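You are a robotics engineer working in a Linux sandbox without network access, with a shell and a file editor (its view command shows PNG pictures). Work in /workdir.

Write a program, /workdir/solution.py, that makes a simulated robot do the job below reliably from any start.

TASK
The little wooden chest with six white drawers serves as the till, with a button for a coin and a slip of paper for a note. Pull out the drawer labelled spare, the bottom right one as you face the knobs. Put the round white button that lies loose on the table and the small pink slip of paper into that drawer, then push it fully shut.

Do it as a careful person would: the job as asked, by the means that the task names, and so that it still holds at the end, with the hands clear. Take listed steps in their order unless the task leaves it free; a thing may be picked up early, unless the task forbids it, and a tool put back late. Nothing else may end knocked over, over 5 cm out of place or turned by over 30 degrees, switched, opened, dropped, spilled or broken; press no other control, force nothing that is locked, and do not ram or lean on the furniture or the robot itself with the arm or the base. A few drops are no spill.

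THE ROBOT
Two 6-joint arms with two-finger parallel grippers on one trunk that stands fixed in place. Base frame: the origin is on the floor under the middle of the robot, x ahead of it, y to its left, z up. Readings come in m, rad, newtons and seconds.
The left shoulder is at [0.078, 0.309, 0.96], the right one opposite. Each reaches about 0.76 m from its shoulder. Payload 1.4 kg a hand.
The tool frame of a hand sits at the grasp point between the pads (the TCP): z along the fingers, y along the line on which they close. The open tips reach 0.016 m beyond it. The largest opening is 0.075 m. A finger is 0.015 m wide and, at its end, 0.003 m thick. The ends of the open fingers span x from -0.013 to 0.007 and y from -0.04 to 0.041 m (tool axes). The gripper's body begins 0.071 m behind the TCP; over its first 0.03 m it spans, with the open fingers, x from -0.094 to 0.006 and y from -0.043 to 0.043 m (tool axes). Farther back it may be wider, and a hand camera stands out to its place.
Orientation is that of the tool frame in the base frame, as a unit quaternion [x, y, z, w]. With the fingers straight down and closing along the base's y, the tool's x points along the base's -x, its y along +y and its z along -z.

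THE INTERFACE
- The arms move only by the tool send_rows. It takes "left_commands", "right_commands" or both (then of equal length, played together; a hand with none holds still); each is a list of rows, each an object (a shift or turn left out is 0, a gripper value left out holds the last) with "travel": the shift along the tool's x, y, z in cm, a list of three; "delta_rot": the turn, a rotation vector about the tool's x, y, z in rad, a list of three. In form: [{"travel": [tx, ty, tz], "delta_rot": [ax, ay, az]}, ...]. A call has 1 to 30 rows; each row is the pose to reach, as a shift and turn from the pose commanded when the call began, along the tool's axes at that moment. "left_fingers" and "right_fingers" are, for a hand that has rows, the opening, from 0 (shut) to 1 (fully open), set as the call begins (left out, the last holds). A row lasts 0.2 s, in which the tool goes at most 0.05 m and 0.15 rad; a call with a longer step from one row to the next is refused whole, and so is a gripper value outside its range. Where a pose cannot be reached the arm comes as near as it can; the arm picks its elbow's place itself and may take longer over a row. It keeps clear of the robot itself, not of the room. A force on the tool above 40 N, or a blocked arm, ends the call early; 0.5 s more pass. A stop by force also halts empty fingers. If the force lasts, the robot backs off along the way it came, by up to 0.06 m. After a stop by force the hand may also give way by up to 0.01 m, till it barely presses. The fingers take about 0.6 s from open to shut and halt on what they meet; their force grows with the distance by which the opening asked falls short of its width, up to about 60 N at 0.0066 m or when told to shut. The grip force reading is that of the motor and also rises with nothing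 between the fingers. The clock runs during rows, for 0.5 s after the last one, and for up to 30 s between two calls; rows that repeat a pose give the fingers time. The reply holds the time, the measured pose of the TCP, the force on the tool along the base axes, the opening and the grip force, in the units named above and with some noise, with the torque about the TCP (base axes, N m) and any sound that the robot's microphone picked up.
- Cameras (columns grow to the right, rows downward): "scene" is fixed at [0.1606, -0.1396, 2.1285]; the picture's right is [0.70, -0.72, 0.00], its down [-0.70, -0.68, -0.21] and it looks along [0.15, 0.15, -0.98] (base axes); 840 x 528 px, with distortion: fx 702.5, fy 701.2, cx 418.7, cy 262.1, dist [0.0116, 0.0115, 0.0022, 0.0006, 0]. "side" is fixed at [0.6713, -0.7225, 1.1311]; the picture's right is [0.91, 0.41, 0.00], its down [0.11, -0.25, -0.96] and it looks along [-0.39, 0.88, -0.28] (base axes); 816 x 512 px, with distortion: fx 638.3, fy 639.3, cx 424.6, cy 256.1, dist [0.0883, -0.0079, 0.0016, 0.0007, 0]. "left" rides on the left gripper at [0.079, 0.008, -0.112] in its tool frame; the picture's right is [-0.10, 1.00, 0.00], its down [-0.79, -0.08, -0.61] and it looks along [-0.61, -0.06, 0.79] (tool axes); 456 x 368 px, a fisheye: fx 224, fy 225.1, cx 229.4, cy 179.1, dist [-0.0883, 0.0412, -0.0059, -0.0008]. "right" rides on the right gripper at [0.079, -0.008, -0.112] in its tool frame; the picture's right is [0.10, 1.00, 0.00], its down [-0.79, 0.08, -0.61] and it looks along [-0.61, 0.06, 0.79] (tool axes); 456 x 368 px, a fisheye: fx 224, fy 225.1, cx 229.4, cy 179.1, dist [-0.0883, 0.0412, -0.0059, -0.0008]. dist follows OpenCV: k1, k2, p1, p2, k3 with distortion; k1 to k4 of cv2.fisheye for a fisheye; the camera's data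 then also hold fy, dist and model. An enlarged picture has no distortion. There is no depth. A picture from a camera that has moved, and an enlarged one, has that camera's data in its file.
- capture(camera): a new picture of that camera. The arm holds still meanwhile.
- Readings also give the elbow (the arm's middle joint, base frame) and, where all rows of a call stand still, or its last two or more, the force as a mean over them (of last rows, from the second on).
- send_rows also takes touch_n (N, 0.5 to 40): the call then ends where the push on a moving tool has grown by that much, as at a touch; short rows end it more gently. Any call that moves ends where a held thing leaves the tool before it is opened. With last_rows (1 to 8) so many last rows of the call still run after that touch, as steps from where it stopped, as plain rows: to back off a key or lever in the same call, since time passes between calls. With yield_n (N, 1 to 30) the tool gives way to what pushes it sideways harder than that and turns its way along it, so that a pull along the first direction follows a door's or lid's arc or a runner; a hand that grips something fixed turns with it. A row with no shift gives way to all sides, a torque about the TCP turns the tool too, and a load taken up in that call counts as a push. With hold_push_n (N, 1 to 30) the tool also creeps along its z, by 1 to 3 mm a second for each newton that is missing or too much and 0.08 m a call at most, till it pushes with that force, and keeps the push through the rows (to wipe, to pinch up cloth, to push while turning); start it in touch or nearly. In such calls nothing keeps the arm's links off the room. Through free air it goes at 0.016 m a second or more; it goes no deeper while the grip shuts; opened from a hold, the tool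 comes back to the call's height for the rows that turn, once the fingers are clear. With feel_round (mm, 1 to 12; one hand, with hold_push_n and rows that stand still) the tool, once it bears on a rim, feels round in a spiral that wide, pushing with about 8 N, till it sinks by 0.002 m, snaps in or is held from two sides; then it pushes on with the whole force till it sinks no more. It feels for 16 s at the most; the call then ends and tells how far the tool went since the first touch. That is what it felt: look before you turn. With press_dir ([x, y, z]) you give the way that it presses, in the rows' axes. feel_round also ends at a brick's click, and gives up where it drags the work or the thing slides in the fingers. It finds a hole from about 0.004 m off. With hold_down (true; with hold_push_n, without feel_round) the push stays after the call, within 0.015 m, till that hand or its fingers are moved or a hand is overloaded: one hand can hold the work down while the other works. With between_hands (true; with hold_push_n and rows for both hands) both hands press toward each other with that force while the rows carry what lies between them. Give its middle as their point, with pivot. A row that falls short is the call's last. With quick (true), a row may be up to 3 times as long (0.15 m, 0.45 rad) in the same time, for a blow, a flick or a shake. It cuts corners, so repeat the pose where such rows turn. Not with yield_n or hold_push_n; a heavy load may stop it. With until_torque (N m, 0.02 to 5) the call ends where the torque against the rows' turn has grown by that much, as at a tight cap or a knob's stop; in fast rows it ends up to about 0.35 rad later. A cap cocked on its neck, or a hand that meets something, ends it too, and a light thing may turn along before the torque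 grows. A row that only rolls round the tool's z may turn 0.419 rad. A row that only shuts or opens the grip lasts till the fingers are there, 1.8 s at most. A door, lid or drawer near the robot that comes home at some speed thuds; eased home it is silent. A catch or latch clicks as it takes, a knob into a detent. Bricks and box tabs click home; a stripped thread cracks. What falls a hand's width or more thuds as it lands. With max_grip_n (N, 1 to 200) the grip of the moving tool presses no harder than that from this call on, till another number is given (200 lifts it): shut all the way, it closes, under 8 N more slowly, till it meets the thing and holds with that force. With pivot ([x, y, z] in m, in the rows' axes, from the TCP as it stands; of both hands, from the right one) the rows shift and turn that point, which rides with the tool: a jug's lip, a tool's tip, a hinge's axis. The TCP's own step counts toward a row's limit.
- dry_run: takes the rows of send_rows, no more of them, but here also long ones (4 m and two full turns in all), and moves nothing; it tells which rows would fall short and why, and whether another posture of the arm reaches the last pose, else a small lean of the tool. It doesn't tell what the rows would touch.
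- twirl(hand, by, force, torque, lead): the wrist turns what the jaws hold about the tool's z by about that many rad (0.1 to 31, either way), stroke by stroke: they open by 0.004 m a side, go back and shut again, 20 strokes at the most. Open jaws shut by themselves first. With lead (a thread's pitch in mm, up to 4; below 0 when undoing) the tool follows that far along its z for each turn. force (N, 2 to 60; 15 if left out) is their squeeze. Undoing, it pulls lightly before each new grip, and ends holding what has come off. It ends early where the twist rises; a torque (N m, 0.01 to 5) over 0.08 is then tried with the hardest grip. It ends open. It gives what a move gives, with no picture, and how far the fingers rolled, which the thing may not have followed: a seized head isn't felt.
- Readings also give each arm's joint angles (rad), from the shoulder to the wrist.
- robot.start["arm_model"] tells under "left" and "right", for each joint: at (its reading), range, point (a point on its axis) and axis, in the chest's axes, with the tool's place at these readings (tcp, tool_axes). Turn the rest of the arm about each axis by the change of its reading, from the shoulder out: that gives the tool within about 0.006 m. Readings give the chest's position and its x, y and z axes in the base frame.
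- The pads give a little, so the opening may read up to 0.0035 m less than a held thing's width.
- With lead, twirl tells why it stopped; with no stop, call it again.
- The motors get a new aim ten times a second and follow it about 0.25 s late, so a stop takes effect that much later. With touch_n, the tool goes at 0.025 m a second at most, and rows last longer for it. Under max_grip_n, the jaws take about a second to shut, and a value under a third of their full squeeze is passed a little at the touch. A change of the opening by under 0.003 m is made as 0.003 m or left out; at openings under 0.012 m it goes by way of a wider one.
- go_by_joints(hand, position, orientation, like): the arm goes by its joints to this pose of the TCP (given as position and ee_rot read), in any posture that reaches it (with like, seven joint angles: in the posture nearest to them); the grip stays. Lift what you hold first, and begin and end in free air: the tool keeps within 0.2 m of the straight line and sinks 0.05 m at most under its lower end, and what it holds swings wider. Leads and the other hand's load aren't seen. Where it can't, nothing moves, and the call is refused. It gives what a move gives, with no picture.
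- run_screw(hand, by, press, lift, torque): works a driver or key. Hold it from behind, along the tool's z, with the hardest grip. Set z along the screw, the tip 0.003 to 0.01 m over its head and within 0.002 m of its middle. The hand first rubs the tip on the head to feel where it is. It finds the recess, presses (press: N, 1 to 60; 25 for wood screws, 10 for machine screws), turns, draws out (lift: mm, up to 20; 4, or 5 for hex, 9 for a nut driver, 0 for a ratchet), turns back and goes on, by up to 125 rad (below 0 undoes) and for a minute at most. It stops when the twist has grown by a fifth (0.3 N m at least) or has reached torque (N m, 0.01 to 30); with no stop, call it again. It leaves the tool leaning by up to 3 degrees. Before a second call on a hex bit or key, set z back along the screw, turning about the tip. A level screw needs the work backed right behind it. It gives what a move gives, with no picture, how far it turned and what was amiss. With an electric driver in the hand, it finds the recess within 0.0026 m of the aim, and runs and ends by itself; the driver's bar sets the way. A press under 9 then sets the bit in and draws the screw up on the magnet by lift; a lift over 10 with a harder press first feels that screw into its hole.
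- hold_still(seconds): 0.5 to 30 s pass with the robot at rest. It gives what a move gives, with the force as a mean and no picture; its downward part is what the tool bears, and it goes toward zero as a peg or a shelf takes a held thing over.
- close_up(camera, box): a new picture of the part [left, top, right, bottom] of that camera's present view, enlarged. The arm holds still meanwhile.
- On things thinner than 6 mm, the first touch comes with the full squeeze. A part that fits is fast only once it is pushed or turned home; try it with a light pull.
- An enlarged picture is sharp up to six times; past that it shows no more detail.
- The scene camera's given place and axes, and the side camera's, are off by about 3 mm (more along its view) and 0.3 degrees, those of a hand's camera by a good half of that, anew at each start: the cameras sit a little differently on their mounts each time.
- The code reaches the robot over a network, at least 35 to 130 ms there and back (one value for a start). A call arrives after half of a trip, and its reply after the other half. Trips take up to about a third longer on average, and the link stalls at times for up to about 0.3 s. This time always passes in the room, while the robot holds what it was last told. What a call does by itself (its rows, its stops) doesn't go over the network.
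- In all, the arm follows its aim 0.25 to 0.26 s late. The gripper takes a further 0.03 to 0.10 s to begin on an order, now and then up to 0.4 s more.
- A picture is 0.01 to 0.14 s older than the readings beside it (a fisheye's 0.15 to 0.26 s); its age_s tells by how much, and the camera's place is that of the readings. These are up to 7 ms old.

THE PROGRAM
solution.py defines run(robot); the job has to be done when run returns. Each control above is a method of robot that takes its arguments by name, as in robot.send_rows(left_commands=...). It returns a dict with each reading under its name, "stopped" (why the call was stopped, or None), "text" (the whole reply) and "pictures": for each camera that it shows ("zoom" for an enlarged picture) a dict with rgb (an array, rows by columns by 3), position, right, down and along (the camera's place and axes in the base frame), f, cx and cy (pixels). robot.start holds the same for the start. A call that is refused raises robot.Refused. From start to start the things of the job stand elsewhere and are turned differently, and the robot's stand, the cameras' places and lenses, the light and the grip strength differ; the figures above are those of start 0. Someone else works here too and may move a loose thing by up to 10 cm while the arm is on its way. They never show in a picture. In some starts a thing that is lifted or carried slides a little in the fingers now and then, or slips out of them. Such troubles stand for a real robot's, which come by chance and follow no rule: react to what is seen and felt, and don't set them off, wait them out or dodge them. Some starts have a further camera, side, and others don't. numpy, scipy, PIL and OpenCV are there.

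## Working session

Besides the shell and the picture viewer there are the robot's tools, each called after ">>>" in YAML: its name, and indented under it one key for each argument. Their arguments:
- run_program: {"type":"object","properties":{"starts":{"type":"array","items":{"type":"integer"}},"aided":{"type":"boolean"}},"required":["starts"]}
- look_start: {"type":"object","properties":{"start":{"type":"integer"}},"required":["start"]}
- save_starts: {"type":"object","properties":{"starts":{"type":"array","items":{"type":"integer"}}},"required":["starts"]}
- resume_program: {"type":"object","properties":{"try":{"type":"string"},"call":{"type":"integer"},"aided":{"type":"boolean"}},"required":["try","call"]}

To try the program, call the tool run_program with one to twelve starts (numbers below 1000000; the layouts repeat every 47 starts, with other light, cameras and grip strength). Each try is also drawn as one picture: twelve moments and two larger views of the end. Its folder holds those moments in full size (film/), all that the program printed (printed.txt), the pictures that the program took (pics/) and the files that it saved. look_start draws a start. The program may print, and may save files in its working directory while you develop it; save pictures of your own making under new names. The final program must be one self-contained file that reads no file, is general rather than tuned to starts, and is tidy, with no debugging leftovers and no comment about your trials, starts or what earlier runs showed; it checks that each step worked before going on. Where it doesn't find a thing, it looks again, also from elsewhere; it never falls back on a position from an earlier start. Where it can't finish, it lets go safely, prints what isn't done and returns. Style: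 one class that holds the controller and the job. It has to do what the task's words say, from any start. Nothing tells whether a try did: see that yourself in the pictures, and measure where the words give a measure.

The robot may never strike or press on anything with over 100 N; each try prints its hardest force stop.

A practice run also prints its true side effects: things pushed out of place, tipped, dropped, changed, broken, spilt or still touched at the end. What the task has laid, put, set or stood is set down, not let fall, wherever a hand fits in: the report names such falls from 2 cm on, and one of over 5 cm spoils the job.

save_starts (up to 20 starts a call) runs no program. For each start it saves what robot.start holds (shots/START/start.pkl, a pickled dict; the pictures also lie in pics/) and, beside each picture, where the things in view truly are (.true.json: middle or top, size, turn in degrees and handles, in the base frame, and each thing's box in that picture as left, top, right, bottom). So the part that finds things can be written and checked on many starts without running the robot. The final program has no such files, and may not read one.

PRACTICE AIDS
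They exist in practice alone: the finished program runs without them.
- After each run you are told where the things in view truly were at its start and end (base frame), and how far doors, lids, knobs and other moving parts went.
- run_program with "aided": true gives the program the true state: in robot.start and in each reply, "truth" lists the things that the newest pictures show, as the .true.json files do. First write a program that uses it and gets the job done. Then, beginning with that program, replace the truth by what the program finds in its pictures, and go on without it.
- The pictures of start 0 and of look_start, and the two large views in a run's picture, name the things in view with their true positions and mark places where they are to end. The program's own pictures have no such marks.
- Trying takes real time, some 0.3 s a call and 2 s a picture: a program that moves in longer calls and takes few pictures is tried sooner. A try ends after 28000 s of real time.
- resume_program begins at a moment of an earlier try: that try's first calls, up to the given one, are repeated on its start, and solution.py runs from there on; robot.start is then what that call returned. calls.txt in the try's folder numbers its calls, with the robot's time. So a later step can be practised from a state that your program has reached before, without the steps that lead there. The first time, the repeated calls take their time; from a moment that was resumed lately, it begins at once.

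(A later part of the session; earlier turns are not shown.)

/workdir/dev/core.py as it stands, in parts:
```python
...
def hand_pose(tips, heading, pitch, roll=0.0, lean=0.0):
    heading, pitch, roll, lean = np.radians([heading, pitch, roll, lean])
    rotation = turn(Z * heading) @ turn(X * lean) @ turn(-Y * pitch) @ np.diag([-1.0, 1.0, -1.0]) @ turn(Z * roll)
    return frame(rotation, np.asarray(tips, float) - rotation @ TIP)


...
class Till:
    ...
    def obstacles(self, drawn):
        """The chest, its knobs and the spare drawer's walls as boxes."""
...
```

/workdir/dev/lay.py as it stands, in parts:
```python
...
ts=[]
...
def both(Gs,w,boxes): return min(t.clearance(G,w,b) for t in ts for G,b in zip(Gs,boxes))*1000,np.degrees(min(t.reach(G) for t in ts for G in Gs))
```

```bash
cd /workdir && cat dev/core.py
```

```text
import cv2
import numpy as np
from scipy.spatial.transform import Rotation

TABLE_Z = 0.76
CASE_LO, CASE_HI = np.array([-0.263, 0.0, 0.0]), np.array([0.055, 0.13, 0.118])
COLUMNS, ROWS = (0.0, -0.104, -0.208), (0.0, 0.056)
FACE_HALF, FACE_Y, FACE_LO, FACE_HI = 0.048, -0.0046, 0.0076, 0.0558
KNOB = np.array([0.0, -0.0188, 0.0253])
KNOB_RADII = np.array([0.0079, 0.0058, 0.0079])
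INNER_HALF, WALL_TOP, FLOOR_Z = 0.043, 0.052, 0.010
BEAM_LO, BEAM_HI = (-0.08, -0.435, 0.795), (0.167, 0.435, 0.87)
JOINTS = [0, 1, 3, 4, 5, 6]
MAX_OPENING = 0.075
TIP = np.array([0.0, 0.0, 0.016])
X, Y, Z = np.eye(3)
OFFSET_SD = np.r_[np.radians([1.0, 1.3, 1.6, 3.0, 2.5, 3.5]), 0.012, 0.012, 0.007, np.radians(2.0)]
PLAY_SD = np.radians([0.25, 0.25, 0.3, 0.5, 0.5, 0.6])


def turn(vector):
    return Rotation.from_rotvec(vector).as_matrix()


def turn_of(matrix):
    return Rotation.from_matrix(matrix).as_rotvec()


def frame(rotation=np.eye(3), origin=(0.0, 0.0, 0.0)):
    pose = np.eye(4)
    pose[:3, :3], pose[:3, 3] = rotation, origin
    return pose


def inverse(pose):
    return frame(pose[:3, :3].T, -pose[:3, :3].T @ pose[:3, 3])


def carry(pose, points):
    return np.asarray(points) @ pose[:3, :3].T + pose[:3, 3]


def shifted(pose, by):
    return frame(pose[:3, :3], pose[:3, 3] + by)


def unit(vectors):
    return vectors / (np.linalg.norm(vectors, axis=-1, keepdims=True) + 1e-12)


def between(first, last, step, angle):
    """Poses on the straight way from first (left out) to last, at most step and angle apart."""
    shift, spin = last[:3, 3] - first[:3, 3], turn_of(last[:3, :3] @ first[:3, :3].T)
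    count = int(max(1, np.ceil(np.linalg.norm(shift) / step), np.ceil(np.linalg.norm(spin) / angle)))
    return [frame(turn(spin * k / count) @ first[:3, :3], first[:3, 3] + shift * k / count)
            for k in range(1, count + 1)]


def hand_pose(tips, heading, pitch, roll=0.0, lean=0.0):
    heading, pitch, roll, lean = np.radians([heading, pitch, roll, lean])
    rotation = turn(Z * heading) @ turn(X * lean) @ turn(-Y * pitch) @ np.diag([-1.0, 1.0, -1.0]) @ turn(Z * roll)
    return frame(rotation, np.asarray(tips, float) - rotation @ TIP)


def project(picture, local):
    """Pixels of points that are given in the camera's axes."""
    x, y, z = np.moveaxis(local, -1, 0)
    d = picture.get("dist")
    if picture.get("model") == "fisheye":
        r = np.hypot(x, y) + 1e-9
        t = np.minimum(np.arctan2(r, z), 1.5)
        k = t * (1 + d[0] * t**2 + d[1] * t**4 + d[2] * t**6 + d[3] * t**8) / r
        x, y = x * k, y * k
    else:
        x, y = x / np.maximum(z, 1e-3), y / np.maximum(z, 1e-3)
        if d is not None:
            r2 = np.minimum(x * x + y * y, 1.5)
            k = 1 + d[0] * r2 + d[1] * r2**2 + d[4] * r2**3
            x, y = (x * k + 2 * d[2] * x * y + d[3] * (r2 + 2 * x * x),
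                    y * k + 2 * d[3] * x * y + d[2] * (r2 + 2 * y * y))
    return np.stack([picture["cx"] + picture["f"] * x, picture["cy"] + picture.get("fy", picture["f"]) * y], -1)


def camera_pose(picture):
    axes = np.array([picture["right"], picture["down"], picture["along"]]).T
    return frame(Rotation.from_matrix(axes).as_matrix(), picture["position"])


def sample(image, pixels):
    """Values of a float image at these pixels; NaN outside it."""
    pixels = np.clip(pixels, -9, 9999).astype(np.float32)
    return cv2.remap(image, pixels[..., 0], pixels[..., 1], cv2.INTER_LINEAR,
                     borderMode=cv2.BORDER_CONSTANT, borderValue=(np.nan,) * 3)


def whiteness(rgb, blur):
    return cv2.GaussianBlur(rgb.astype(np.float32) @ np.float32([0, 0.25, 1]) + 10, (0, 0), blur)


def step_across(image, pixels, reach):
    """The relative rise of an image from pixels - reach to pixels + reach; zero outside the image."""
    high, low = sample(image, pixels + reach), sample(image, pixels - reach)
    return np.nan_to_num(2 * (high - low) / (high + low))


def behind_hand(points, eye, opening):
    """Which points the fingers or the gripper's body hide from the hand's camera (all in tool axes)."""
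    hidden = np.zeros(points.shape[:-1], bool)
    reach = np.linalg.norm(points - eye, axis=-1)
    rays = unit(points - eye)
    for distance in np.arange(0.07, 0.16, 0.005):
        x, y, z = np.moveaxis(eye + rays * distance, -1, 0)
        out = np.abs(y) - opening / 2
        finger = ((z < 0.019) & (z > -0.06) & (x < 0.009 + np.clip(-0.3 * z, 0, 0.01)) & (x > np.minimum(z, 0) - 0.018)
                  & (out > -0.0025) & (out < 0.005 + 0.3 * (0.016 - z)))
        hidden |= (finger | (z < -0.053) & (x < 0.02) & (np.abs(y) < 0.065)) & (distance < reach)
    return hidden


def chest_outline(eye, drawn):
    points, tangents, whiter = [], [], []

    def line(first, last, side, step=0.006):
        first, last = np.array(first, float), np.array(last, float)
        count = max(2, int(np.linalg.norm(last - first) / step))
        points.extend(first + np.outer((np.arange(count) + 0.5) / count, last - first))
        tangents.extend([unit(last - first)] * count)
        whiter.extend([side] * count)

    for x in COLUMNS:
        for z in ROWS:
            if x == z == 0 and drawn != 0:
                continue
            near = FACE_HALF - 0.003
            line((x - near, FACE_Y, z + FACE_LO), (x + near, FACE_Y, z + FACE_LO), Z)
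            if z == 0 or eye[2] < z + FACE_HI + 0.03:
                line((x - near, FACE_Y, z + FACE_HI), (x + near, FACE_Y, z + FACE_HI), -Z)
            for side in (-1, 1):
                edge = x + side * FACE_HALF
                y = FACE_Y if (eye[0] - edge) * side < 0 else 0.0
                line((edge, y, z + FACE_LO + 0.002), (edge, y, z + FACE_HI - 0.002), -side * X, 0.004)
            centre = KNOB + (x, 0, z)
            view = unit((eye - centre) / KNOB_RADII)
            across = unit(np.cross(view, Z))
            upward = np.cross(view, across)
            for angle in np.arange(12) * np.pi / 6:
                radius = (across * np.cos(angle) + upward * np.sin(angle)) * KNOB_RADII
                point = centre + radius
                behind = point + (point - eye) * (FACE_Y - point[1]) / (point[1] - eye[1]) - (x, 0, z)
                if FACE_LO + 0.002 < behind[2] < FACE_HI - 0.003 and abs(behind[0]) < near \
                        and np.hypot(behind[0], behind[2] - KNOB[2]) > 0.005:
                    points.append(point)
                    tangents.append(unit((upward * np.cos(angle) - across * np.sin(angle)) * KNOB_RADII))
                    whiter.append(unit(radius))
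    (left, _, _), (right, back, top) = CASE_LO, CASE_HI
    if eye[2] > top + 0.015:
        line((left, 0, top), (right, 0, top), Y)
    if eye[2] > top + 0.04:
        line((left, back, top), (right, back, top), 0 * Y, 0.01)
        if eye[0] < right - 0.01:
            line((right, 0, top), (right, back, top), 0 * X)
    if eye[0] > right + 0.025:
        line((right, 0, 0), (right, back, 0), Z, 0.004)
        line((right, back, 0), (right, back, top), 0 * Y)
    points, tangents, whiter = np.array(points), np.array(tangents), np.array(whiter)
    keep = ~behind_box(points, eye, np.array([-0.052, -drawn - 0.026, 0.004]), np.array([0.052, -0.003, 0.057])) if drawn else slice(None)
    return points[keep], tangents[keep], whiter[keep]


def behind_box(points, eye, low, high):
    """Which points lie in the box or behind it, seen from eye."""
    rays = points - eye
    rays = np.where(np.abs(rays) < 1e-9, 1e-9, rays)
    first, second = (low - eye) / rays, (high - eye) / rays
    enter, leave = np.minimum(first, second).max(-1), np.maximum(first, second).min(-1)
    return (enter < leave) & (enter < 1) & (leave > 0)


def outline_in_picture(picture, camera, points, tangents, whiter):
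    """Pixels of outline points, their normals toward the whiter side, and which have a known whiter side."""
    view = inverse(camera)
    pixels = project(picture, carry(view, points))
    along = unit(project(picture, carry(view, points + 1e-3 * tangents)) - pixels)
    normals = np.c_[-along[:, 1], along[:, 0]]
    side = ((project(picture, carry(view, points + 1e-3 * whiter)) - pixels) * normals).sum(1)
    return pixels, normals * np.where(side < 0, -1, 1)[:, None], whiter.any(1)


def nearest_edges(image, pixels, normals, signed, reach, least=0.03):
    """For each pixel, how far along its normal the best step in the image lies, and whether there is one."""
    steps = np.arange(-reach, reach + 0.01, 0.25)
    track = pixels[:, None] + steps[None, :, None] * normals[:, None]
    rise = np.nan_to_num(sample(image, track + 0.8 * normals[:, None]) - sample(image, track - 0.8 * normals[:, None]))
    rise = np.where(signed[:, None], rise, np.abs(rise)) / np.nan_to_num(sample(image, track), nan=1e3).mean(1, keepdims=True)
    peak = np.zeros_like(rise)
    peak[:, 1:-1] = rise[:, 1:-1] * ((rise[:, 1:-1] >= rise[:, :-2]) & (rise[:, 1:-1] >= rise[:, 2:]))
    best = (np.sqrt(np.maximum(peak, 0)) * np.exp(-0.5 * (steps / reach) ** 2)).argmax(1)
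    return steps[best], peak[np.arange(len(best)), best] > least


def hand_points(opening):
    """Points on the right hand's surface (tool axes); the first ten are the fingertips."""
    tips, rest = [], []
    depths = (0.016, 0.008, 0.0, -0.01, -0.02, -0.03, -0.04, -0.05, -0.06)
    backs = (-0.006, -0.014, -0.02, -0.028, -0.037, -0.046, -0.058, -0.088, -0.097)
    for z, back in zip(depths, backs):
        thick = np.interp(-z, (-0.016, 0.01, 0.053), (0.003, 0.0085, 0.026))
        for side in (-1, 1):
            inner, outer = side * opening / 2, side * (opening / 2 + thick)
            layer = [(x, outer, z) for x in np.linspace(back, 0.006, 3 + int(-back / 0.012))]
            (tips if z == depths[0] else rest).extend(layer + [(back, inner, z), (0.006, inner, z)])
    for z, half in ((-0.06, max(0.03, opening / 2 + 0.027)), (-0.073, max(0.043, opening / 2 + 0.027)), (-0.092, 0.043)):
        rest += [(x, y, z) for x in np.linspace(-0.097, 0.006, 7) for y in np.linspace(-half, half, 6)]
    rest += [(-0.044 + 0.03 * np.cos(a), 0.03 * np.sin(a), z) for a in np.arange(8) * np.pi / 4 for z in (-0.12, -0.15, -0.18)]
    rest += [(x, -0.008, -0.116) for x in (0.0, 0.02, 0.04, 0.06)]
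    rest += [(x, y, z) for x, z in ((0.071, -0.119), (0.09, -0.103), (0.103, -0.122), (0.085, -0.138)) for y in (-0.021, 0.005)]
    return np.array(tips + rest)


def box_distance(points, low, high):
    """Least distance of any point from the box; below zero inside it."""
    outside = np.maximum(np.asarray(low) - points, points - np.asarray(high))
    return (np.linalg.norm(np.maximum(outside, 0), axis=1) + np.minimum(outside.max(1), 0)).min()


class Till:
    def __init__(self, robot):
        self.robot, self.reading = robot, robot.start
        model = robot.start["arm_model"]["right"]
        trunk = frame(np.array(robot.start["chest axes"]).T, robot.start["chest position"])
        self.home = np.array(model["at"])[JOINTS]
        self.limits = np.array(model["range"])[JOINTS]
        self.pivots = carry(trunk, np.array(model["point"])[JOINTS])
        self.axes = unit(np.array(model["axis"])[JOINTS] @ trunk[:3, :3].T)
        self.tool = trunk @ frame(Rotation.from_matrix(np.array(model["tool_axes"]).T).as_matrix(), model["tcp"])
        self.lens = robot.start["pictures"]["right"]
        self.mount = inverse(self.read_pose()) @ camera_pose(self.lens)
        self.drawn = 0.0
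        self.edge = -0.165

    # ---- the arm
    def forward(self, joints):
        """The tool's pose, and the joints' pivots and axes, in the base frame."""
        pose, pivots, axes = np.eye(4), [], []
        for axis, pivot, rotation in zip(self.axes, self.pivots, turn(self.axes * (joints - self.home)[:, None])):
            pivots.append(pose[:3, :3] @ pivot + pose[:3, 3])
            axes.append(pose[:3, :3] @ axis)
            pose = pose @ frame(rotation, pivot - rotation @ pivot)
        return pose @ self.tool, np.array(pivots), np.array(axes)

    def joints(self):
        return np.array(self.reading["right_joint angles"])[JOINTS]

    def opening(self):
        return self.reading["right_grip_width"]

    def read_pose(self, hand="right"):
        return frame(Rotation.from_quat(self.reading[hand + "_ee_rot"]).as_matrix(), self.reading[hand + "_position"])

    def reset_calibration(self, x, y, yaw):
        self.state = np.r_[np.zeros(6), x, y, TABLE_Z, yaw, np.zeros(6)]
        self.spread = np.diag(np.r_[OFFSET_SD, PLAY_SD] ** 2)
        self.seen_at = self.joints()

    def chest(self, state=None):
        state = self.state if state is None else state
        return frame(turn(Z * state[9]), state[6:9])

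    def slack(self, joints, state=None):
        """True minus read joint angles. The part due to play fades away from where it was last seen."""
        state = self.state if state is None else state
        return state[:6] + state[10:] * self.fading(joints)

    def fading(self, joints):
        return np.exp(-np.linalg.norm(joints - self.seen_at) / 0.5)

    def pose(self, state=None):
        """Where the right hand truly is, in the chest's frame."""
        joints = self.joints()
        error = self.forward(joints + self.slack(joints, state))[0] @ inverse(self.forward(joints)[0])
        return inverse(self.chest(state)) @ error @ self.read_pose()

    def solve(self, goal, joints=None):
        """The joint readings that put the hand at goal (chest frame), and how far they fall short."""
        joints = self.joints() if joints is None else joints
        goal = self.chest() @ goal
        for _ in range(30):
            pose, pivots, axes = self.forward(joints + self.slack(joints))
            error = np.r_[goal[:3, 3] - pose[:3, 3], 0.2 * turn_of(goal[:3, :3] @ pose[:3, :3].T)]
            if np.linalg.norm(error) < 1e-4:
                break
            jacobian = np.vstack([np.cross(axes, pose[:3, 3] - pivots).T, 0.2 * axes.T])
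            step = jacobian.T @ np.linalg.solve(jacobian @ jacobian.T + 1e-4 * np.eye(6), error)
            joints = np.clip(joints + step * min(1, 0.5 / np.abs(step).max()), *self.limits.T)
        return joints, np.linalg.norm(error)

    def obstacles(self, drawn):
        """The chest, its knobs and the spare drawer's walls as boxes."""
        boxes = [(CASE_LO + Y * FACE_Y, CASE_HI)]
        for x in COLUMNS:
            for z in ROWS:
                centre = KNOB + (x, -drawn if x == z == 0 else 0, z)
                boxes.append((centre - KNOB_RADII, centre + (KNOB_RADII[0], FACE_Y - KNOB[1], KNOB_RADII[2])))
        if drawn:
            boxes += [((-FACE_HALF, FACE_Y - drawn, 0), (FACE_HALF, -drawn, FACE_HI)),
                      ((-FACE_HALF, -drawn, 0), (-INNER_HALF, 0, WALL_TOP)), ((INNER_HALF, -drawn, 0), (FACE_HALF, 0, WALL_TOP))]
        return boxes

    def clearance(self, pose, opening, boxes):
        """How far the hand at this pose stays from the boxes, the table and the robot's own beam."""
        points = carry(pose, hand_points(opening))
        table = box_distance(points[(points - pose[:3, 3]) @ pose[:3, 2] < -0.025], (-1, self.edge, -0.04), (1, 1, 0))
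        beam = box_distance(carry(self.chest(), points), BEAM_LO, BEAM_HI) - 0.01
        return min(table, beam, *(box_distance(points, *box) for box in boxes))

    def reach(self, pose):
        """How far (rad) the joints stay from their ends at this pose; -1 where it is out of reach."""
        joints, short = self.solve(pose, self.home)
        _, pivots, _ = self.forward(joints)
        wrist = box_distance(pivots[3:], BEAM_LO, BEAM_HI)
        if short > 5e-4 or wrist < 0.065:
            return -1.0
        return min((joints - self.limits[:, 0]).min(), (self.limits[:, 1] - joints).min())

    def send(self, poses, opening=None, **options):
        """Play one row for each pose (chest frame), as steps from where the hand is now."""
        joints = self.joints()
        origin = inverse(self.forward(self.solve(self.pose())[0])[0])
        rows = []
        for pose in poses:
            joints = self.solve(pose, joints)[0]
            step = origin @ self.forward(joints)[0]
            rows.append({"travel": (100 * step[:3, 3]).tolist(), "delta_rot": turn_of(step[:3, :3]).tolist()})
        if opening is not None:
            options["right_fingers"] = opening / MAX_OPENING
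        self.reading = self.robot.send_rows(right_commands=rows, **options)
        return self.reading["stopped"]

    def glide(self, goal, step=0.025, **options):
        poses = between(self.pose(), goal, step, 0.11)
        while len(poses) > 30:
            stopped = self.send(poses[:30], **options)
            if stopped:
                return stopped
            poses = poses[30:]
        return self.send(poses, **options)

    def settle(self, goal, within=0.001, tries=4):
        for _ in range(tries):
            pose = self.pose()
            if np.linalg.norm(goal[:3, 3] - pose[:3, 3]) < within \
                    and np.linalg.norm(turn_of(goal[:3, :3] @ pose[:3, :3].T)) < 10 * within:
                break
            self.glide(goal)

    def grip(self, opening, **options):
        self.send([self.pose()] * 2, opening, **options)

    # ---- seeing
    def zoom(self, points, margin):
        """An enlarged picture of the hand's camera round these points (chest frame)."""
        pixels = project(self.lens, carry(inverse(self.pose() @ self.mount), points))
        height, width = self.lens["rgb"].shape[:2]
        low = np.clip(pixels.min(0) - margin, (30, 5), (width - 90, height - 65))
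        high = np.clip(pixels.max(0) + margin, low + 60, (width - 30, height - 5))
        return self.robot.close_up(camera="right", box=[int(v) for v in (*low, *high)])["pictures"]["zoom"]

    def camera_slopes(self, state):
        """The camera's pose, and its turn and shift in its own axes for a change of each calibration value."""
        camera = self.pose(state) @ self.mount
        changes = [inverse(camera) @ self.pose(state + 1e-5 * unit_step) @ self.mount for unit_step in np.eye(16)]
        return camera, np.array([np.r_[turn_of(change[:3, :3]), change[:3, 3]] for change in changes]).T / 1e-5

    def seen_outline(self, picture, camera):
        points, tangents, whiter = chest_outline(camera[:3, 3], self.drawn)
        local = carry(inverse(camera), points)
        pixels = project(picture, local)
        keep = ~behind_hand(carry(self.mount, local), self.mount[:3, 3], self.opening()) & (local[:, 2] > 0.03) \
            & (pixels > 4).all(1) & (pixels < np.array(picture["rgb"].shape[1::-1]) - 5).all(1)
        return points[keep], tangents[keep], whiter[keep]

    def take_bearings(self, picture=None):
        """Match the chest's outlines in a picture of the hand's camera and update the calibration."""
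        joints = self.joints()
        keep = np.r_[np.ones(10), np.full(6, self.fading(joints))]
        self.state = self.state * keep
        self.spread = self.spread * np.outer(keep, keep) + np.diag((1 - keep**2) * np.r_[OFFSET_SD, PLAY_SD] ** 2)
        self.seen_at = joints
        camera, slopes = self.camera_slopes(self.state)
        prior = slopes @ self.spread @ slopes.T
        if picture is None:
            corners = [(x, y, z) for x in (CASE_LO[0], CASE_HI[0]) for y in (-0.02, 0.05) for z in (0, CASE_HI[2])]
            picture = self.zoom(corners, 8 + 2 * self.lens["f"] * np.sqrt(prior[0, 0] + prior[1, 1]))
        outline = self.seen_outline(picture, camera)
        if len(outline[0]) < 60:
            return False
        local = carry(inverse(camera), outline[0])
        per_mm = picture["f"] * 1e-3 / np.median(local[:, 2])
        pixels, normals, signed = outline_in_picture(picture, camera, *outline)
        guesses = np.random.default_rng(0).multivariate_normal(np.zeros(6), 1.5 * prior, 4000)
        scores = np.zeros(len(guesses))
        for width, best in ((4.0, 400), (3.0, 100), (2.0, 40), (1.5, 3)):
            image = whiteness(picture["rgb"], max(1.0, 0.6 * width * per_mm))
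            moved = project(picture, local - np.cross(guesses[:, None, :3], local) - guesses[:, None, 3:])
            rise = step_across(image, moved, width * per_mm * normals)
            scores = np.clip(np.where(signed, rise, 0.5 * np.abs(rise)), -0.2, 0.2).mean(1)
            guesses = guesses[np.argsort(-scores)[:best]]
            if best > 3:
                guesses = np.repeat(guesses, 4000 // best, 0)
                guesses += np.random.default_rng(best).multivariate_normal(np.zeros(6), prior * (width / 14) ** 2, len(guesses))
        fits = [self.fit_camera(picture, camera, prior, guess, per_mm) for guess in guesses]
        share, change, spread = max(fits, key=lambda fit: fit[0]);self.fit_camera(picture, camera, prior, change, per_mm)
        self.share = share
        if share < 0.55:
            return False
        gain = self.spread @ slopes.T @ np.linalg.inv(prior)
        goal = camera @ frame(turn(change[:3]), change[3:])
        for _ in range(3):
            miss = inverse(self.pose() @ self.mount) @ goal
            self.state = self.state + gain @ np.r_[turn_of(miss[:3, :3]), miss[:3, 3]]
        self.spread = self.spread - gain @ (prior - spread) @ gain.T
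        return True

    def fit_camera(self, picture, camera, prior, change, per_mm):
        """Refine a guess at the camera's error. Returns the share of outline found, the error and its spread."""
        stiffness = np.linalg.inv(prior)
        points, tangents, whiter = self.seen_outline(picture, camera @ frame(turn(change[:3]), change[3:]))
        if len(points) < 60:
            return 0.0, change, prior
        for reach in (5.0, 4.0, 3.0, 2.0, 1.5, 1.5):
            image = whiteness(picture["rgb"], max(0.8, 0.2 * reach * per_mm))
            moved = camera @ frame(turn(change[:3]), change[3:])
            pixels, normals, signed = outline_in_picture(picture, moved, points, tangents, whiter)
            misses, found = nearest_edges(image, pixels, normals, signed, reach * per_mm + 1)
            local = carry(inverse(moved), points)
            nudges = 1e-5 * np.eye(6)[:, None]
            rates = ((project(picture, local - np.cross(nudges[..., :3], local) - nudges[..., 3:]) - pixels) * normals).sum(-1).T / 1e-5
            noise, step = max(0.5, 0.25 * reach * per_mm), np.zeros(6)
            for _ in range(6):
                left = misses - rates @ step
                weights = found / (noise**2 + left**2) / 8
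                normal = rates.T @ (rates * weights[:, None]) + stiffness
                step = np.linalg.solve(normal, rates.T @ (weights * misses) - stiffness @ change)
            change = change + step
        good = found & (np.abs(left) < max(1.0, 0.8 * per_mm))
        self.debug = (pixels, good);self.dbg2=(points,tangents,whiter,pixels+misses[:,None]*normals,normals,found,camera @ frame(turn(change[:3]), change[3:]))
        return good.mean(), change, np.linalg.inv(normal)
```

```bash
cd /workdir && cat dev/exp.py solution.py dev/lay.py dev/sheet.py dev/evalcal.py dev/dbgtrack.py
```

```text
import sys,pickle;sys.path.insert(0,'/workdir/dev')
from core import *
import lib
np.set_printoptions(precision=4,suppress=True,linewidth=200)
class Spy:
    def __init__(s,robot): s.r=robot;s.start=robot.start;s.Refused=robot.Refused;s.log=[];s.last=robot.start;s.tag='';s.owner=None
    def __getattr__(s,n):
        f=getattr(s.r,n)
        def call(**kw):
            r=f(**kw)
            if 'right_position' in r: s.last=r;s.log.append(('move',s.tag,kw,r))
            o=s.owner
            for k,p in r.get('pictures',{}).items(): s.log.append(('pic',s.tag or kw.get('camera'),p,s.last,r.get('truth'),None if o is None or not hasattr(o,'state') else dict(state=o.state.copy(),spread=o.spread.copy(),seen_at=o.seen_at.copy(),drawn=o.drawn),kw.get('camera')))
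            if r.get('truth'): s.truth=r['truth']
            return r
        return call
    def save(s): pickle.dump(dict(start=s.start,log=s.log),open('log.pkl','wb'))
class Exp(Till):
    def __init__(s,robot):
        super().__init__(Spy(robot));s.robot.owner=s;s.robot.truth=robot.start['truth']
        kn=s.thing('spare drawer')['handles'][0];s.C=lib.chestT(kn)@lib.T(p=[0,0.0195,0]);s.reset_calibration(s.C[0,3],s.C[1,3],-np.pi/4)
    def thing(s,name):
        c=[t for t in s.robot.truth if t['name'].startswith(name) and not(name=='button' and (t['name']!='button' or t['centre'][2]>.82))];return c[0] if c else None
    def true(s,name,key='centre'):
        s.robot.capture(camera='scene');t=s.thing(name);return None if t is None else carry(inverse(s.C),t[key])
    def say(s,tag):
        r=s.reading;P=s.pose();F=s.chest()[:3,:3].T@r['right_ft_force']
        print(tag,r['time_s'],'tip',(1000*carry(P,TIP)).round(1),'F',F.round(1),'w',r['right_grip_width'],r['right_finger_force'],r['stopped'] or '',[l for l in r['text'].split('\n') if not l.startswith(('left_','right_','chest','time_s','right joints','left joints','stopped'))] or '')
    def snap(s,tag,cam='side',at=None,half=0.09):
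        s.robot.tag=tag;P=carry(s.C,carry(s.pose(),TIP) if at is None else at);p=s.robot.start['pictures'][cam];L=carry(inverse(camera_pose(p)),P);u=project(p,L);h=half*p['f']/L[2];H,W=p['rgb'].shape[:2]
        try: s.robot.close_up(camera=cam,box=[int(v) for v in (max(0,u[0]-h*1.6),max(0,u[1]-h),min(W,u[0]+h*1.6),min(H,u[1]+h))])
        except s.robot.Refused as e: print('refused',e)
        s.robot.tag=''
    def calibrate(s):
        for g in (hand_pose((0,-0.10,0.19),90,20),hand_pose((0.1,-0.08,0.14),125,30),hand_pose((0,-0.06,0.09),90,45)):
            s.glide(g);ok=s.take_bearings();print('bear',ok,round(s.share,2))
    def pull(s,v=True):
        G=hand_pose(KNOB,125,62,90);G=shifted(G,G[:3,2]*.007)
        pre=shifted(G,-G[:3,2]*.035)
        s.glide(shifted(pre,Z*.04),opening=.03);s.glide(pre);ok=s.take_bearings()
        s.settle(pre);ok=s.take_bearings()
        if v: s.say(f'pre {ok} {s.share:.2f}')
        s.glide(G,.006);s.settle(G)
        if v: s.say('at');s.snap('at');s.robot.tag='at';s.zoom([KNOB],35)
        s.grip(0,max_grip_n=25)
        if v: s.say('grip');s.snap('grip');s.robot.tag='grip';s.zoom([KNOB],35)
        P=s.pose()
        if v:
            for k in range(1,5):
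                s.glide(shifted(P,-Y*.022*k),.008);s.say('pull');print(s.thing('spare')['now'])
        else: s.glide(shifted(P,-Y*.088),.008)
        s.grip(.03);s.drawn=.088
        s.glide(shifted(s.pose(),-G[:3,2]*.025),.008)
        s.glide(shifted(s.pose(),Z*.08))
import sys;sys.path.insert(0,'/workdir/dev')
from exp import *
def run(robot):
    s=Exp(robot)
    try:
        s.calibrate();s.pull();s.snap('open','scene',[0,-.04,.03]);print(s.thing('spare')['now'])
        s.drawn=s.thing('spare')['now']
        G=hand_pose((0.02,-0.02,0.16),100,15);s.glide(G,opening=.075);print(s.take_bearings(),s.share)
        s.robot.tag='in';s.zoom([(x,y,.03) for x in(-.05,.05) for y in(0,-.1)],10)
        s.robot.tag='edge';s.zoom([(x,y,0) for x in(-.15,.2) for y in(0,-.18)],10)
    finally: s.robot.save()
import sys;sys.path.insert(0,'/workdir/dev')
from exp import *
class R: pass
ts=[]
for i in (0,1,10,12):
    r=R();r.start=pickle.load(open(f'shots/{i}/start.pkl','rb'));t=Till(r)
    kn={0:(.413,-.0165),1:(.413,.054),10:(.449,.019),12:(.378,.019)}[i]
    C=lib.chestT(kn)@lib.T(p=[0,0.0195,0]);t.reset_calibration(C[0,3],C[1,3],-np.pi/4);ts.append(t)
def both(Gs,w,boxes): return min(t.clearance(G,w,b) for t in ts for G,b in zip(Gs,boxes))*1000,np.degrees(min(t.reach(G) for t in ts for G in Gs))
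import pickle,sys,cv2,numpy as np,glob
def run(d):
    d=str(d).split('_');return glob.glob(f'/workdir/runs/{int(d[0]):03d}_'+(f'start{d[1]}' if d[1:] else '*'))[0]
def load(d): return pickle.load(open(run(d)+'/log.pkl','rb'))
def sheet(ims,n=4,w=456,h=456,out='/tmp/a.png',labels=None):
    L=[]
    for i,a in enumerate(ims):
        k=min(w/a.shape[1],h/a.shape[0]);a=cv2.resize(a,None,fx=k,fy=k,interpolation=cv2.INTER_AREA if k<1 else cv2.INTER_CUBIC)
        o=np.zeros((h,w,3),np.uint8);o[:a.shape[0],:a.shape[1]]=a[:h,:w,::-1]
        cv2.putText(o,str(labels[i] if labels else i),(3,16),0,0.55,(0,255,255),1);L.append(o)
    while len(L)%n:L.append(L[0]*0)
    cv2.imwrite(out,np.vstack([np.hstack(L[k:k+n]) for k in range(0,len(L),n)]))
if __name__=='__main__':
    P=[e for e in load(sys.argv[1])['log'] if e[0]=='pic']
    n,w,h=map(int,sys.argv[2].split(','));ids=[int(x) for x in sys.argv[3:]] or range(len(P))
    sheet([P[i][2]['rgb'] for i in ids],n,w,h,labels=[f'{i} {P[i][1]}' for i in ids])
import sys,time;sys.path.insert(0,'/workdir/dev')
from core import *
import core
from sheet import load,sheet
import lib
np.set_printoptions(precision=1,suppress=True,linewidth=200)
class R: pass
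for run in sys.argv[1:]:
    D=load(run);P=[e for e in D['log'] if e[0]=='pic' and e[1] in('all',)]
    kn=[t for t in D['start']['truth'] if t['name']=='spare drawer'][0]['handles'][0]
    C=lib.chestT(kn)@lib.T(p=[0,0.0195,0]);r=R();r.start=D['start'];t=Till(r);t.reset_calibration(C[0,3]+.006,C[1,3]-.005,-np.pi/4+.02)
    out=[];t0=time.time()
    for i,e in enumerate(P):
        t.reading=e[3];A=t.pose();ok=t.take_bearings(e[2]);B=t.pose()
        out.append(f"{int(ok)} {t.share:.2f} {1000*np.linalg.norm(B[:3,3]-A[:3,3]):.1f}mm {np.degrees(np.linalg.norm(turn_of(A[:3,:3].T@B[:3,:3]))):.1f}d")
    print(run,' | '.join(out));print('  ',np.degrees(t.state[:6]),1000*(t.state[6:9]-C[:3,3]),np.degrees(t.state[9:10]),(time.time()-t0)/len(P))
import sys;sys.path.insert(0,'/workdir/dev')
from exp import *
from sheet import *
class R: pass
ims=[];lab=[]
for a in sys.argv[1:]:
    run,ids=a.split(':');D=load(run);P=[e for e in D['log'] if e[0]=='pic'];r=R();r.start=D['start'];t=Till(r)
    for i in map(int,ids.split(',')):
        e=P[i];t.reading=e[3];t.__dict__.update(e[5]);t.debug=None;A=t.pose();ok=t.take_bearings(e[2]);B=t.pose()
        im=cv2.resize((255*(e[2]['rgb']/255.)**.7).astype(np.uint8),None,fx=2,fy=2)
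        if t.debug:
          for q,g in zip(*t.debug): cv2.circle(im,tuple(int(v) for v in np.clip(2*q+1,-9,9999)),2,(0,255,0) if g else (255,0,255),-1)
        ims.append(im);lab.append(f'{run}:{i} {ok} {t.share:.2f} {1e3*np.linalg.norm(A[:3,3]-B[:3,3]):.1f}mm')
sheet(ims,min(3,len(ims)),560,560,labels=lab)
```

```bash
cd /workdir && cat shots/6/pics/*scene.true.json | head -c 5000; echo; ls shots/6 shots/6/pics; cat dev/lib.py | head -100
```

```text
{"time_s": 0.0, "things": [{"name": "spare drawer", "centre": [0.459, 0.03, 0.782], "handles": [[0.413, -0.017, 0.785]], "moves": "slides", "axis": [-0.71, -0.71, 0.0], "now": 0.0, "shut_open": [0.0, 0.095], "box": [488, 321, 549, 397]}, {"name": "button", "centre": [0.521, -0.098, 0.762], "size": [0.022, 0.021, 0.004], "yaw": -22.0, "tilt": 0, "foot_top_z": [0.76, 0.764], "box": [589, 438, 609, 455]}, {"name": "pink offcut of collage paper", "centre": [0.276, 0.035, 0.761], "corners": [[0.301, 0.05, 0.76], [0.275, 0.065, 0.76], [0.25, 0.021, 0.76], [0.276, 0.006, 0.76]], "top_z": 0.761, "own_corners": [[0.276, 0.006, 0.76], [0.301, 0.05, 0.76], [0.275, 0.065, 0.76], [0.25, 0.021, 0.76]], "lies_open": 1.0, "box": [378, 328, 420, 357]}, {"name": "brown offcut of collage paper", "centre": [0.283, 0.544, 0.761], "corners": [[0.302, 0.566, 0.76], [0.255, 0.552, 0.76], [0.263, 0.523, 0.76], [0.311, 0.537, 0.76]], "top_z": 0.761, "own_corners": [[0.263, 0.523, 0.76], [0.311, 0.537, 0.76], [0.302, 0.566, 0.76], [0.255, 0.552, 0.76]], "lies_open": 1.0, "box": [437, 158, 467, 167]}, {"name": "papered torso", "centre": [0.171, 0.517, 0.766], "size": [0.054, 0.012, 0.113], "yaw": -45.0, "tilt": 90, "foot_top_z": [0.76, 0.772]}, {"name": "pearl flourish", "centre": [0.23, 0.611, 0.762], "size": [0.032, 0.022, 0.002], "yaw": -45.0,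 "tilt": 0, "foot_top_z": [0.761, 0.763]}, {"name": "buds drawer", "centre": [0.312, 0.177, 0.838], "handles": [[0.266, 0.131, 0.841]], "moves": "slides", "axis": [-0.71, -0.71, 0.0], "now": 0.0, "shut_open": [0.0, 0.095], "box": [393, 218, 438, 273]}, {"name": "white torso", "centre": [0.118, 0.57, 0.766], "size": [0.054, 0.012, 0.113], "yaw": -45.0, "tilt": 90, "foot_top_z": [0.76, 0.772]}, {"name": "pearl flourish", "centre": [0.201, 0.64, 0.762], "size": [0.032, 0.022, 0.002], "yaw": -45.0, "tilt": 0, "foot_top_z": [0.761, 0.763]}, {"name": "blossoms drawer", "centre": [0.386, 0.103, 0.838], "handles": [[0.34, 0.057, 0.841]], "moves": "slides", "axis": [-0.71, -0.71, 0.0], "now": 0.0, "shut_open": [0.0, 0.095], "box": [438, 244, 492, 313]}, {"name": "buttons drawer", "centre": [0.459, 0.03, 0.838], "handles": [[0.413, -0.017, 0.841]], "moves": "slides", "axis": [-0.71, -0.71, 0.0], "now": 0.0, "shut_open": [0.0, 0.095], "box": [490, 285, 554, 361]}, {"name": "peach-rose dress form", "centre": [0.504, 0.361, 0.779], "size": [0.067, 0.057, 0.205], "yaw": -38.0, "tilt": 96, "foot_top_z": [0.739, 0.818], "box": [531, 189, 618, 229]}, {"name": "flourish card", "centre": [0.187, 0.654, 0.76], "size": [0.17, 0.05, 0.001], "yaw": -45.0, "tilt": 0, "foot_top_z": [0.76, 0.761], "box": [432, 139, 447, 151]}, {"name": "glue sticks drawer", "centre": [0.312, 0.177, 0.782], "handles": [[0.266, 0.131, 0.785]], "moves": "slides", "axis": [-0.71, -0.71, 0.0], "now": 0.0, "shut_open": [0.0, 0.095], "box": [394, 244, 437, 306]}, {"name": "rhinestone flourish", "centre": [0.172, 0.669, 0.762], "size": [0.032, 0.022, 0.002], "yaw": -45.0, "tilt": 0, "foot_top_z": [0.761, 0.763]}, {"name": "pearl-trimmed dress form", "centre": [0.581, 0.314, 0.872], "size": [0.067, 0.06, 0.223], "yaw": -57.0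, "tilt": 0, "foot_top_z": [0.76, 0.983], "box": [609, 107, 666, 254]}]}
shots/6:
pics
start.pkl

shots/6/pics:
000_left.json
000_left.png
000_left.true.json
000_right.json
000_right.png
000_right.true.json
000_scene.json
000_scene.png
000_scene.true.json
000_side.json
000_side.png
000_side.true.json
import numpy as np, pickle, cv2
from scipy.spatial.transform import Rotation as Rot
from scipy.optimize import least_squares
def T(R=np.eye(3),p=(0,0,0)):
    M=np.eye(4);M[:3,:3]=R;M[:3,3]=p;return M
def rv(v): return Rot.from_rotvec(v).as_matrix()
def inv(M): return T(M[:3,:3].T,-M[:3,:3].T@M[:3,3])
def ap(M,P): return np.asarray(P)@M[:3,:3].T+M[:3,3]
def lg(R): return Rot.from_matrix(R).as_rotvec()
DOWN=np.diag([-1.,1,-1])
def hand(yaw,pitch,roll=0):
    "yaw: heading of the fingers (deg), pitch: from straight down toward that heading"
    return rv([0,0,np.radians(yaw)])@rv([0,-np.radians(pitch),0])@DOWN@rv([0,0,np.radians(roll)])
def pose(r,h='right'): return T(Rot.from_quat(r[h+'_ee_rot']).as_matrix(),r[h+'_position'])
J=[0,1,3,4,5,6]
class Kin:
    def __init__(s,start,h='right'):
        m=start['arm_model'][h];C=T(np.array(start['chest axes']).T,start['chest position'])
        s.at=np.array(m['at'])[J];s.rng=np.array(m['range'])[J];s.pt=ap(C,np.array(m['point'])[J]);s.ax=np.array(m['axis'])[J]@C[:3,:3].T
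        s.ax/=np.linalg.norm(s.ax,axis=1)[:,None]
        s.M=C@T(Rot.from_matrix(np.array(m['tool_axes']).T).as_matrix(),m['tcp'])
    def fk(s,q,full=False):
        M=np.eye(4);pts=[];axs=[]
        for a,p,d in zip(s.ax,s.pt,q-s.at):
            pts.append(ap(M,p));axs.append(M[:3,:3]@a)
            R=rv(a*d);M=M@T(R,p-R@p)
        M=M@s.M
        return (M,np.array(pts),np.array(axs)) if full else M
    def ik(s,G,q=None):
        q=s.at.copy() if q is None else q.copy()
        for i in range(60):
            M,P,A=s.fk(q,True)
            e=np.r_[G[:3,3]-M[:3,3],0.2*lg(G[:3,:3]@M[:3,:3].T)]
            if np.linalg.norm(e)<1e-4:break
            Jm=np.vstack([np.cross(A,M[:3,3]-P).T,0.2*A.T])
            d=Jm.T@np.linalg.solve(Jm@Jm.T+1e-4*np.eye(6),e)
            q=np.clip(q+d*min(1,0.4/np.abs(d).max()),s.rng[:,0],s.rng[:,1])
        return q,np.linalg.norm(e),np.minimum(q-s.rng[:,0],s.rng[:,1]-q).min()
def camT(p): return T(Rot.from_matrix(np.array([p['right'],p['down'],p['along']]).T).as_matrix(),p['position'])
def proj(p,P,M=None):
    M=camT(p) if M is None else M
    X=ap(inv(M),np.atleast_2d(P));f=p['f'];fy=p.get('fy',f);d=p.get('dist')
    if p.get('model')=='fisheye':
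        r=np.hypot(X[:,0],X[:,1])+1e-12;t=np.arctan2(r,X[:,2]);td=t*(1+d[0]*t**2+d[1]*t**4+d[2]*t**6+d[3]*t**8)
        x,y=X[:,0]/r*td,X[:,1]/r*td
    else:
        x,y=X[:,0]/X[:,2],X[:,1]/X[:,2]
        if d is not None:
            r2=x*x+y*y;k=1+d[0]*r2+d[1]*r2**2+d[4]*r2**3
            x,y=x*k+2*d[2]*x*y+d[3]*(r2+2*x*x),y*k+d[2]*(r2+2*y*y)+2*d[3]*x*y
    return np.c_[p['cx']+f*x,p['cy']+fy*y]
def ray(p,uv,M=None):
    M=camT(p) if M is None else M
    uv=np.atleast_2d(np.array(uv,float));K=np.array([[p['f'],0,p['cx']],[0,p.get('fy',p['f']),p['cy']],[0,0,1]])
    if p.get('model')=='fisheye': xy=cv2.fisheye.undistortPoints(uv[:,None],K,np.array(p['dist']))[:,0]
    else: xy=cv2.undistortPoints(uv[:,None],K,np.array(p.get('dist',np.zeros(5))))[:,0]
    d=np.c_[xy,np.ones(len(xy))]@M[:3,:3].T
    return M[:3,3],d/np.linalg.norm(d,axis=1)[:,None]
def hit(p,uv,n,c,M=None):
    o,d=ray(p,uv,M);n=np.array(n,float)
    return o+d*((c-o@n)/(d@n))[:,None]
class Arm:
    def __init__(s,robot,h='right'):
        s.r=robot;s.h=h;s.last=robot.start;s.log=[];s.lens=robot.start['pictures'].get(h) if robot.start.get('pictures') else None
    def pose(s): return pose(s.last,s.h)
    def rows(s,A,B,step=0.03,turn=0.12,n=None):
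        D=inv(A)@B;w=lg(D[:3,:3]);t=D[:3,3]
        n=n or int(max(1,np.ceil(np.linalg.norm(t)/step),np.ceil(np.linalg.norm(w)/turn)))
        return [{'travel':list(map(float,100*t*k/n)),'delta_rot':list(map(float,w*k/n))} for k in range(1,n+1)]
    def send(s,rows,fingers=None,**kw):
        kw[s.h+'_commands']=rows
        if fingers is not None: kw[s.h+'_fingers']=float(fingers)
        s.last=s.r.send_rows(**kw);s.log.append(('move',rows[-1],{k:v for k,v in kw.items() if 'comm' not in k},s.last));return s.last
    def go(s,G,fix=1,**kw):
        step=kw.pop('step',0.03)
        r=s.send(s.rows(s.pose(),G,step),**kw)
        for i in range(fix): r=s.send(s.rows(s.pose(),G))
        return r
    def shift(s,d,step=0.01,**kw):
        A=s.pose();B=A.copy();B[:3,3]+=d
        return s.send(s.rows(A,B,step),**kw)
    def grip(s,w,**kw): return s.send([{'travel':[0,0,0],'delta_rot':[0,0,0]}]*3,fingers=w/0.075,**kw)
    def cap(s,cam=None,tag=''):
        cam=cam or s.h;r=s.r.capture(camera=cam);p=r['pictures'][cam];s.log.append(('pic',tag,p,s.last,r.get('truth')));return p
    def zoom(s,box,cam=None,tag=''):
        r=s.r.close_up(camera=cam or s.h,box=[int(b) for b in box]);p=r['pictures']['zoom'];s.log.append(('pic',tag,p,s.last,r.get('truth')));return p
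    def zoomat(s,cam,P,half,tag=''):
        p=s.r.start['pictures'][cam];u=proj(p,P)[0];H,W=p['rgb'].shape[:2]
        return s.zoom([max(0,u[0]-half*1.6),max(0,u[1]-half),min(W,u[0]+half*1.6),min(H,u[1]+half)],cam,tag)
    def save(s): pickle.dump(dict(start=s.r.start,log=s.log),open('log.pkl','wb'))
    def say(s,tag,G=None):
        r=s.last;h=s.h;M=s.pose()
        e='' if G is None else f" err {np.round(1000*(M[:3,3]-G[:3,3]),1)} {np.round(np.degrees(lg(M[:3,:3]@G[:3,:3].T)),1)}"
        print(tag,r['time_s'],r[h+'_position'],'F',r[h+'_ft_force'],'w',r[h+'_grip_width'],r[h+'_finger_force'],r['stopped'] or '',e,[l for l in r['text'].split('\n') if not l.startswith(('left_','right_','chest','time_s','right joints','left joints'))])
def chestT(knob): return T(rv([0,0,-np.pi/4]),[knob[0],knob[1],0.76])
```

View /workdir/start0/pics/000_scene.png

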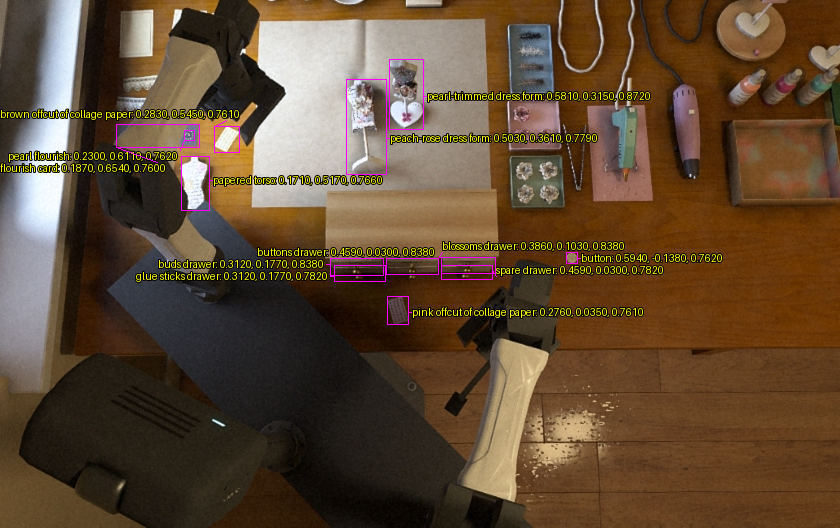

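View /workdir/start0/pics/000_side.png

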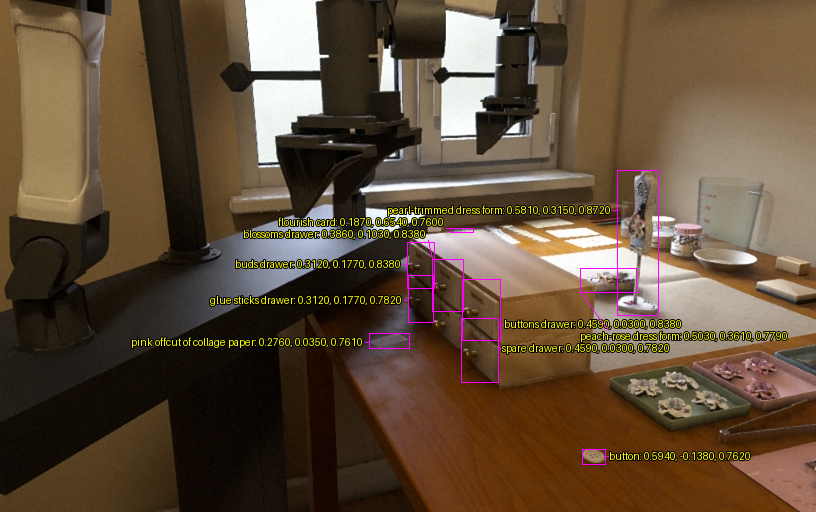

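```bash
cd /workdir && cat > /tmp/q.py <<'E'
import sys;sys.path.insert(0,'/workdir/dev')
from lay import *
for P in [(-.134,-.08,0),(-.1,-.13,0),(0,-.14,0),(.2,-.145,0)]:
  print(P)
  for h in (60,90,105,120,135,150,165,180):
    print(h,end=': ')
    for p in (0,10,20,30,40):
        G=hand_pose(P,h,p);c,r=both([G],.02,[ts[0].obstacles(.088)]);print(f'p{p} {c:5.0f} {r:4.0f}',end=' | ')
    print()
E
python /tmp/q.py
```

```text
(-0.134, -0.08, 0)
60: p0   -29   29 | p10   -18   43 | p20   -39   55 | p30   -43  -57 | p40   -45  -57 | 
90: p0   -22   26 | p10   -17   45 | p20   -29   63 | p30   -43  -57 | p40   -38  -57 | 
105: p0   -29   25 | p10   -14   46 | p20   -13   63 | p30   -20   50 | p40   -23  -57 | 
120: p0   -29   25 | p10   -14   46 | p20     0   63 | p30     7   51 | p40     3   41 | 
135: p0   -24   27 | p10   -12   45 | p20     2   61 | p30    17   54 | p40    15   45 | 
150: p0   -10   28 | p10    -2   43 | p20     8   56 | p30    16   59 | p40    17   52 | 
165: p0   -22  -57 | p10   -14   41 | p20    -1   50 | p30     4   50 | p40     4   48 | 
180: p0   -31  -57 | p10   -21   39 | p20    -9   37 | p30     4   33 | p40     3   28 | 
(-0.1, -0.13, 0)
60: p0    -1   41 | p10   -18   53 | p20   -39   50 | p30   -43  -57 | p40   -45  -57 | 
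90: p0    -1   39 | p10   -18   55 | p20   -39   48 | p30   -43  -57 | p40   -38  -57 | 
105: p0     5   39 | p10    -7   56 | p20   -24   48 | p30   -31  -57 | p40   -34  -57 | 
120: p0    -0   39 | p10     4   55 | p20    -0   48 | p30    -5   38 | p40    -9  -57 | 
135: p0     9   40 | p10     9   54 | p20     9   50 | p30     9   41 | p40     9   33 | 
150: p0   -14  -57 | p10   -10   53 | p20    -2   53 | p30     5   46 | p40    12   39 | 
165: p0   -31  -57 | p10   -21   51 | p20   -12   49 | p30    -2   45 | p40    10   41 | 
180: p0   -43  -57 | p10   -28   37 | p20   -15   33 | p30    -4   28 | p40     0   21 | 
(0, -0.14, 0)
60: p0    -6   43 | p10    -2   56 | p20   -25   46 | p30   -38   35 | p40   -38   26 | 
90: p0     0   42 | p10     5   56 | p20    10   44 | p30     0   33 | p40    -6   22 | 
105: p0    -2   43 | p10     3   56 | p20     8   45 | p30    14   33 | p40    19   23 | 
120: p0    -6   43 | p10    -2   56 | p20     3   46 | p30     9   36 | p40    15   27 | 
135: p0    -1   45 | p10    -2   55 | p20     2   48 | p30     7   40 | p40    12   34 | 
150: p0     0   46 | p10     3   52 | p20     3   47 | p30     7   42 | p40    10   37 | 
165: p0     3   42 | p10     6   37 | p20     7   31 | p30     7   25 | p40    10   18 | 
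180: p0     6   27 | p10     6   21 | p20     5   15 | p30     6    8 | p40     8    0 | 
(0.2, -0.145, 0)
60: p0    46   28 | p10    44   48 | p20    41   58 | p30    37   45 | p40    31   34 | 
90: p0    46   30 | p10    44   46 | p20    41   60 | p30    38   49 | p40    34   40 | 
105: p0    46   31 | p10    44   44 | p20    41   56 | p30    37   54 | p40    32   47 | 
120: p0    46   34 | p10    44   42 | p20    41   49 | p30    37   46 | p40    31   42 | 
135: p0    46   36 | p10    44   37 | p20    41   33 | p30    37   28 | p40    31   22 | 
150: p0    46   27 | p10    44   22 | p20    41   17 | p30    37   11 | p40    31    4 | 
165: p0    46   11 | p10    44    7 | p20    41    1 | p30    37  -57 | p40    31  -57 | 
180: p0    46  -57 | p10    44  -57 | p20    41  -57 | p30    37  -57 | p40    31  -57 | 
```

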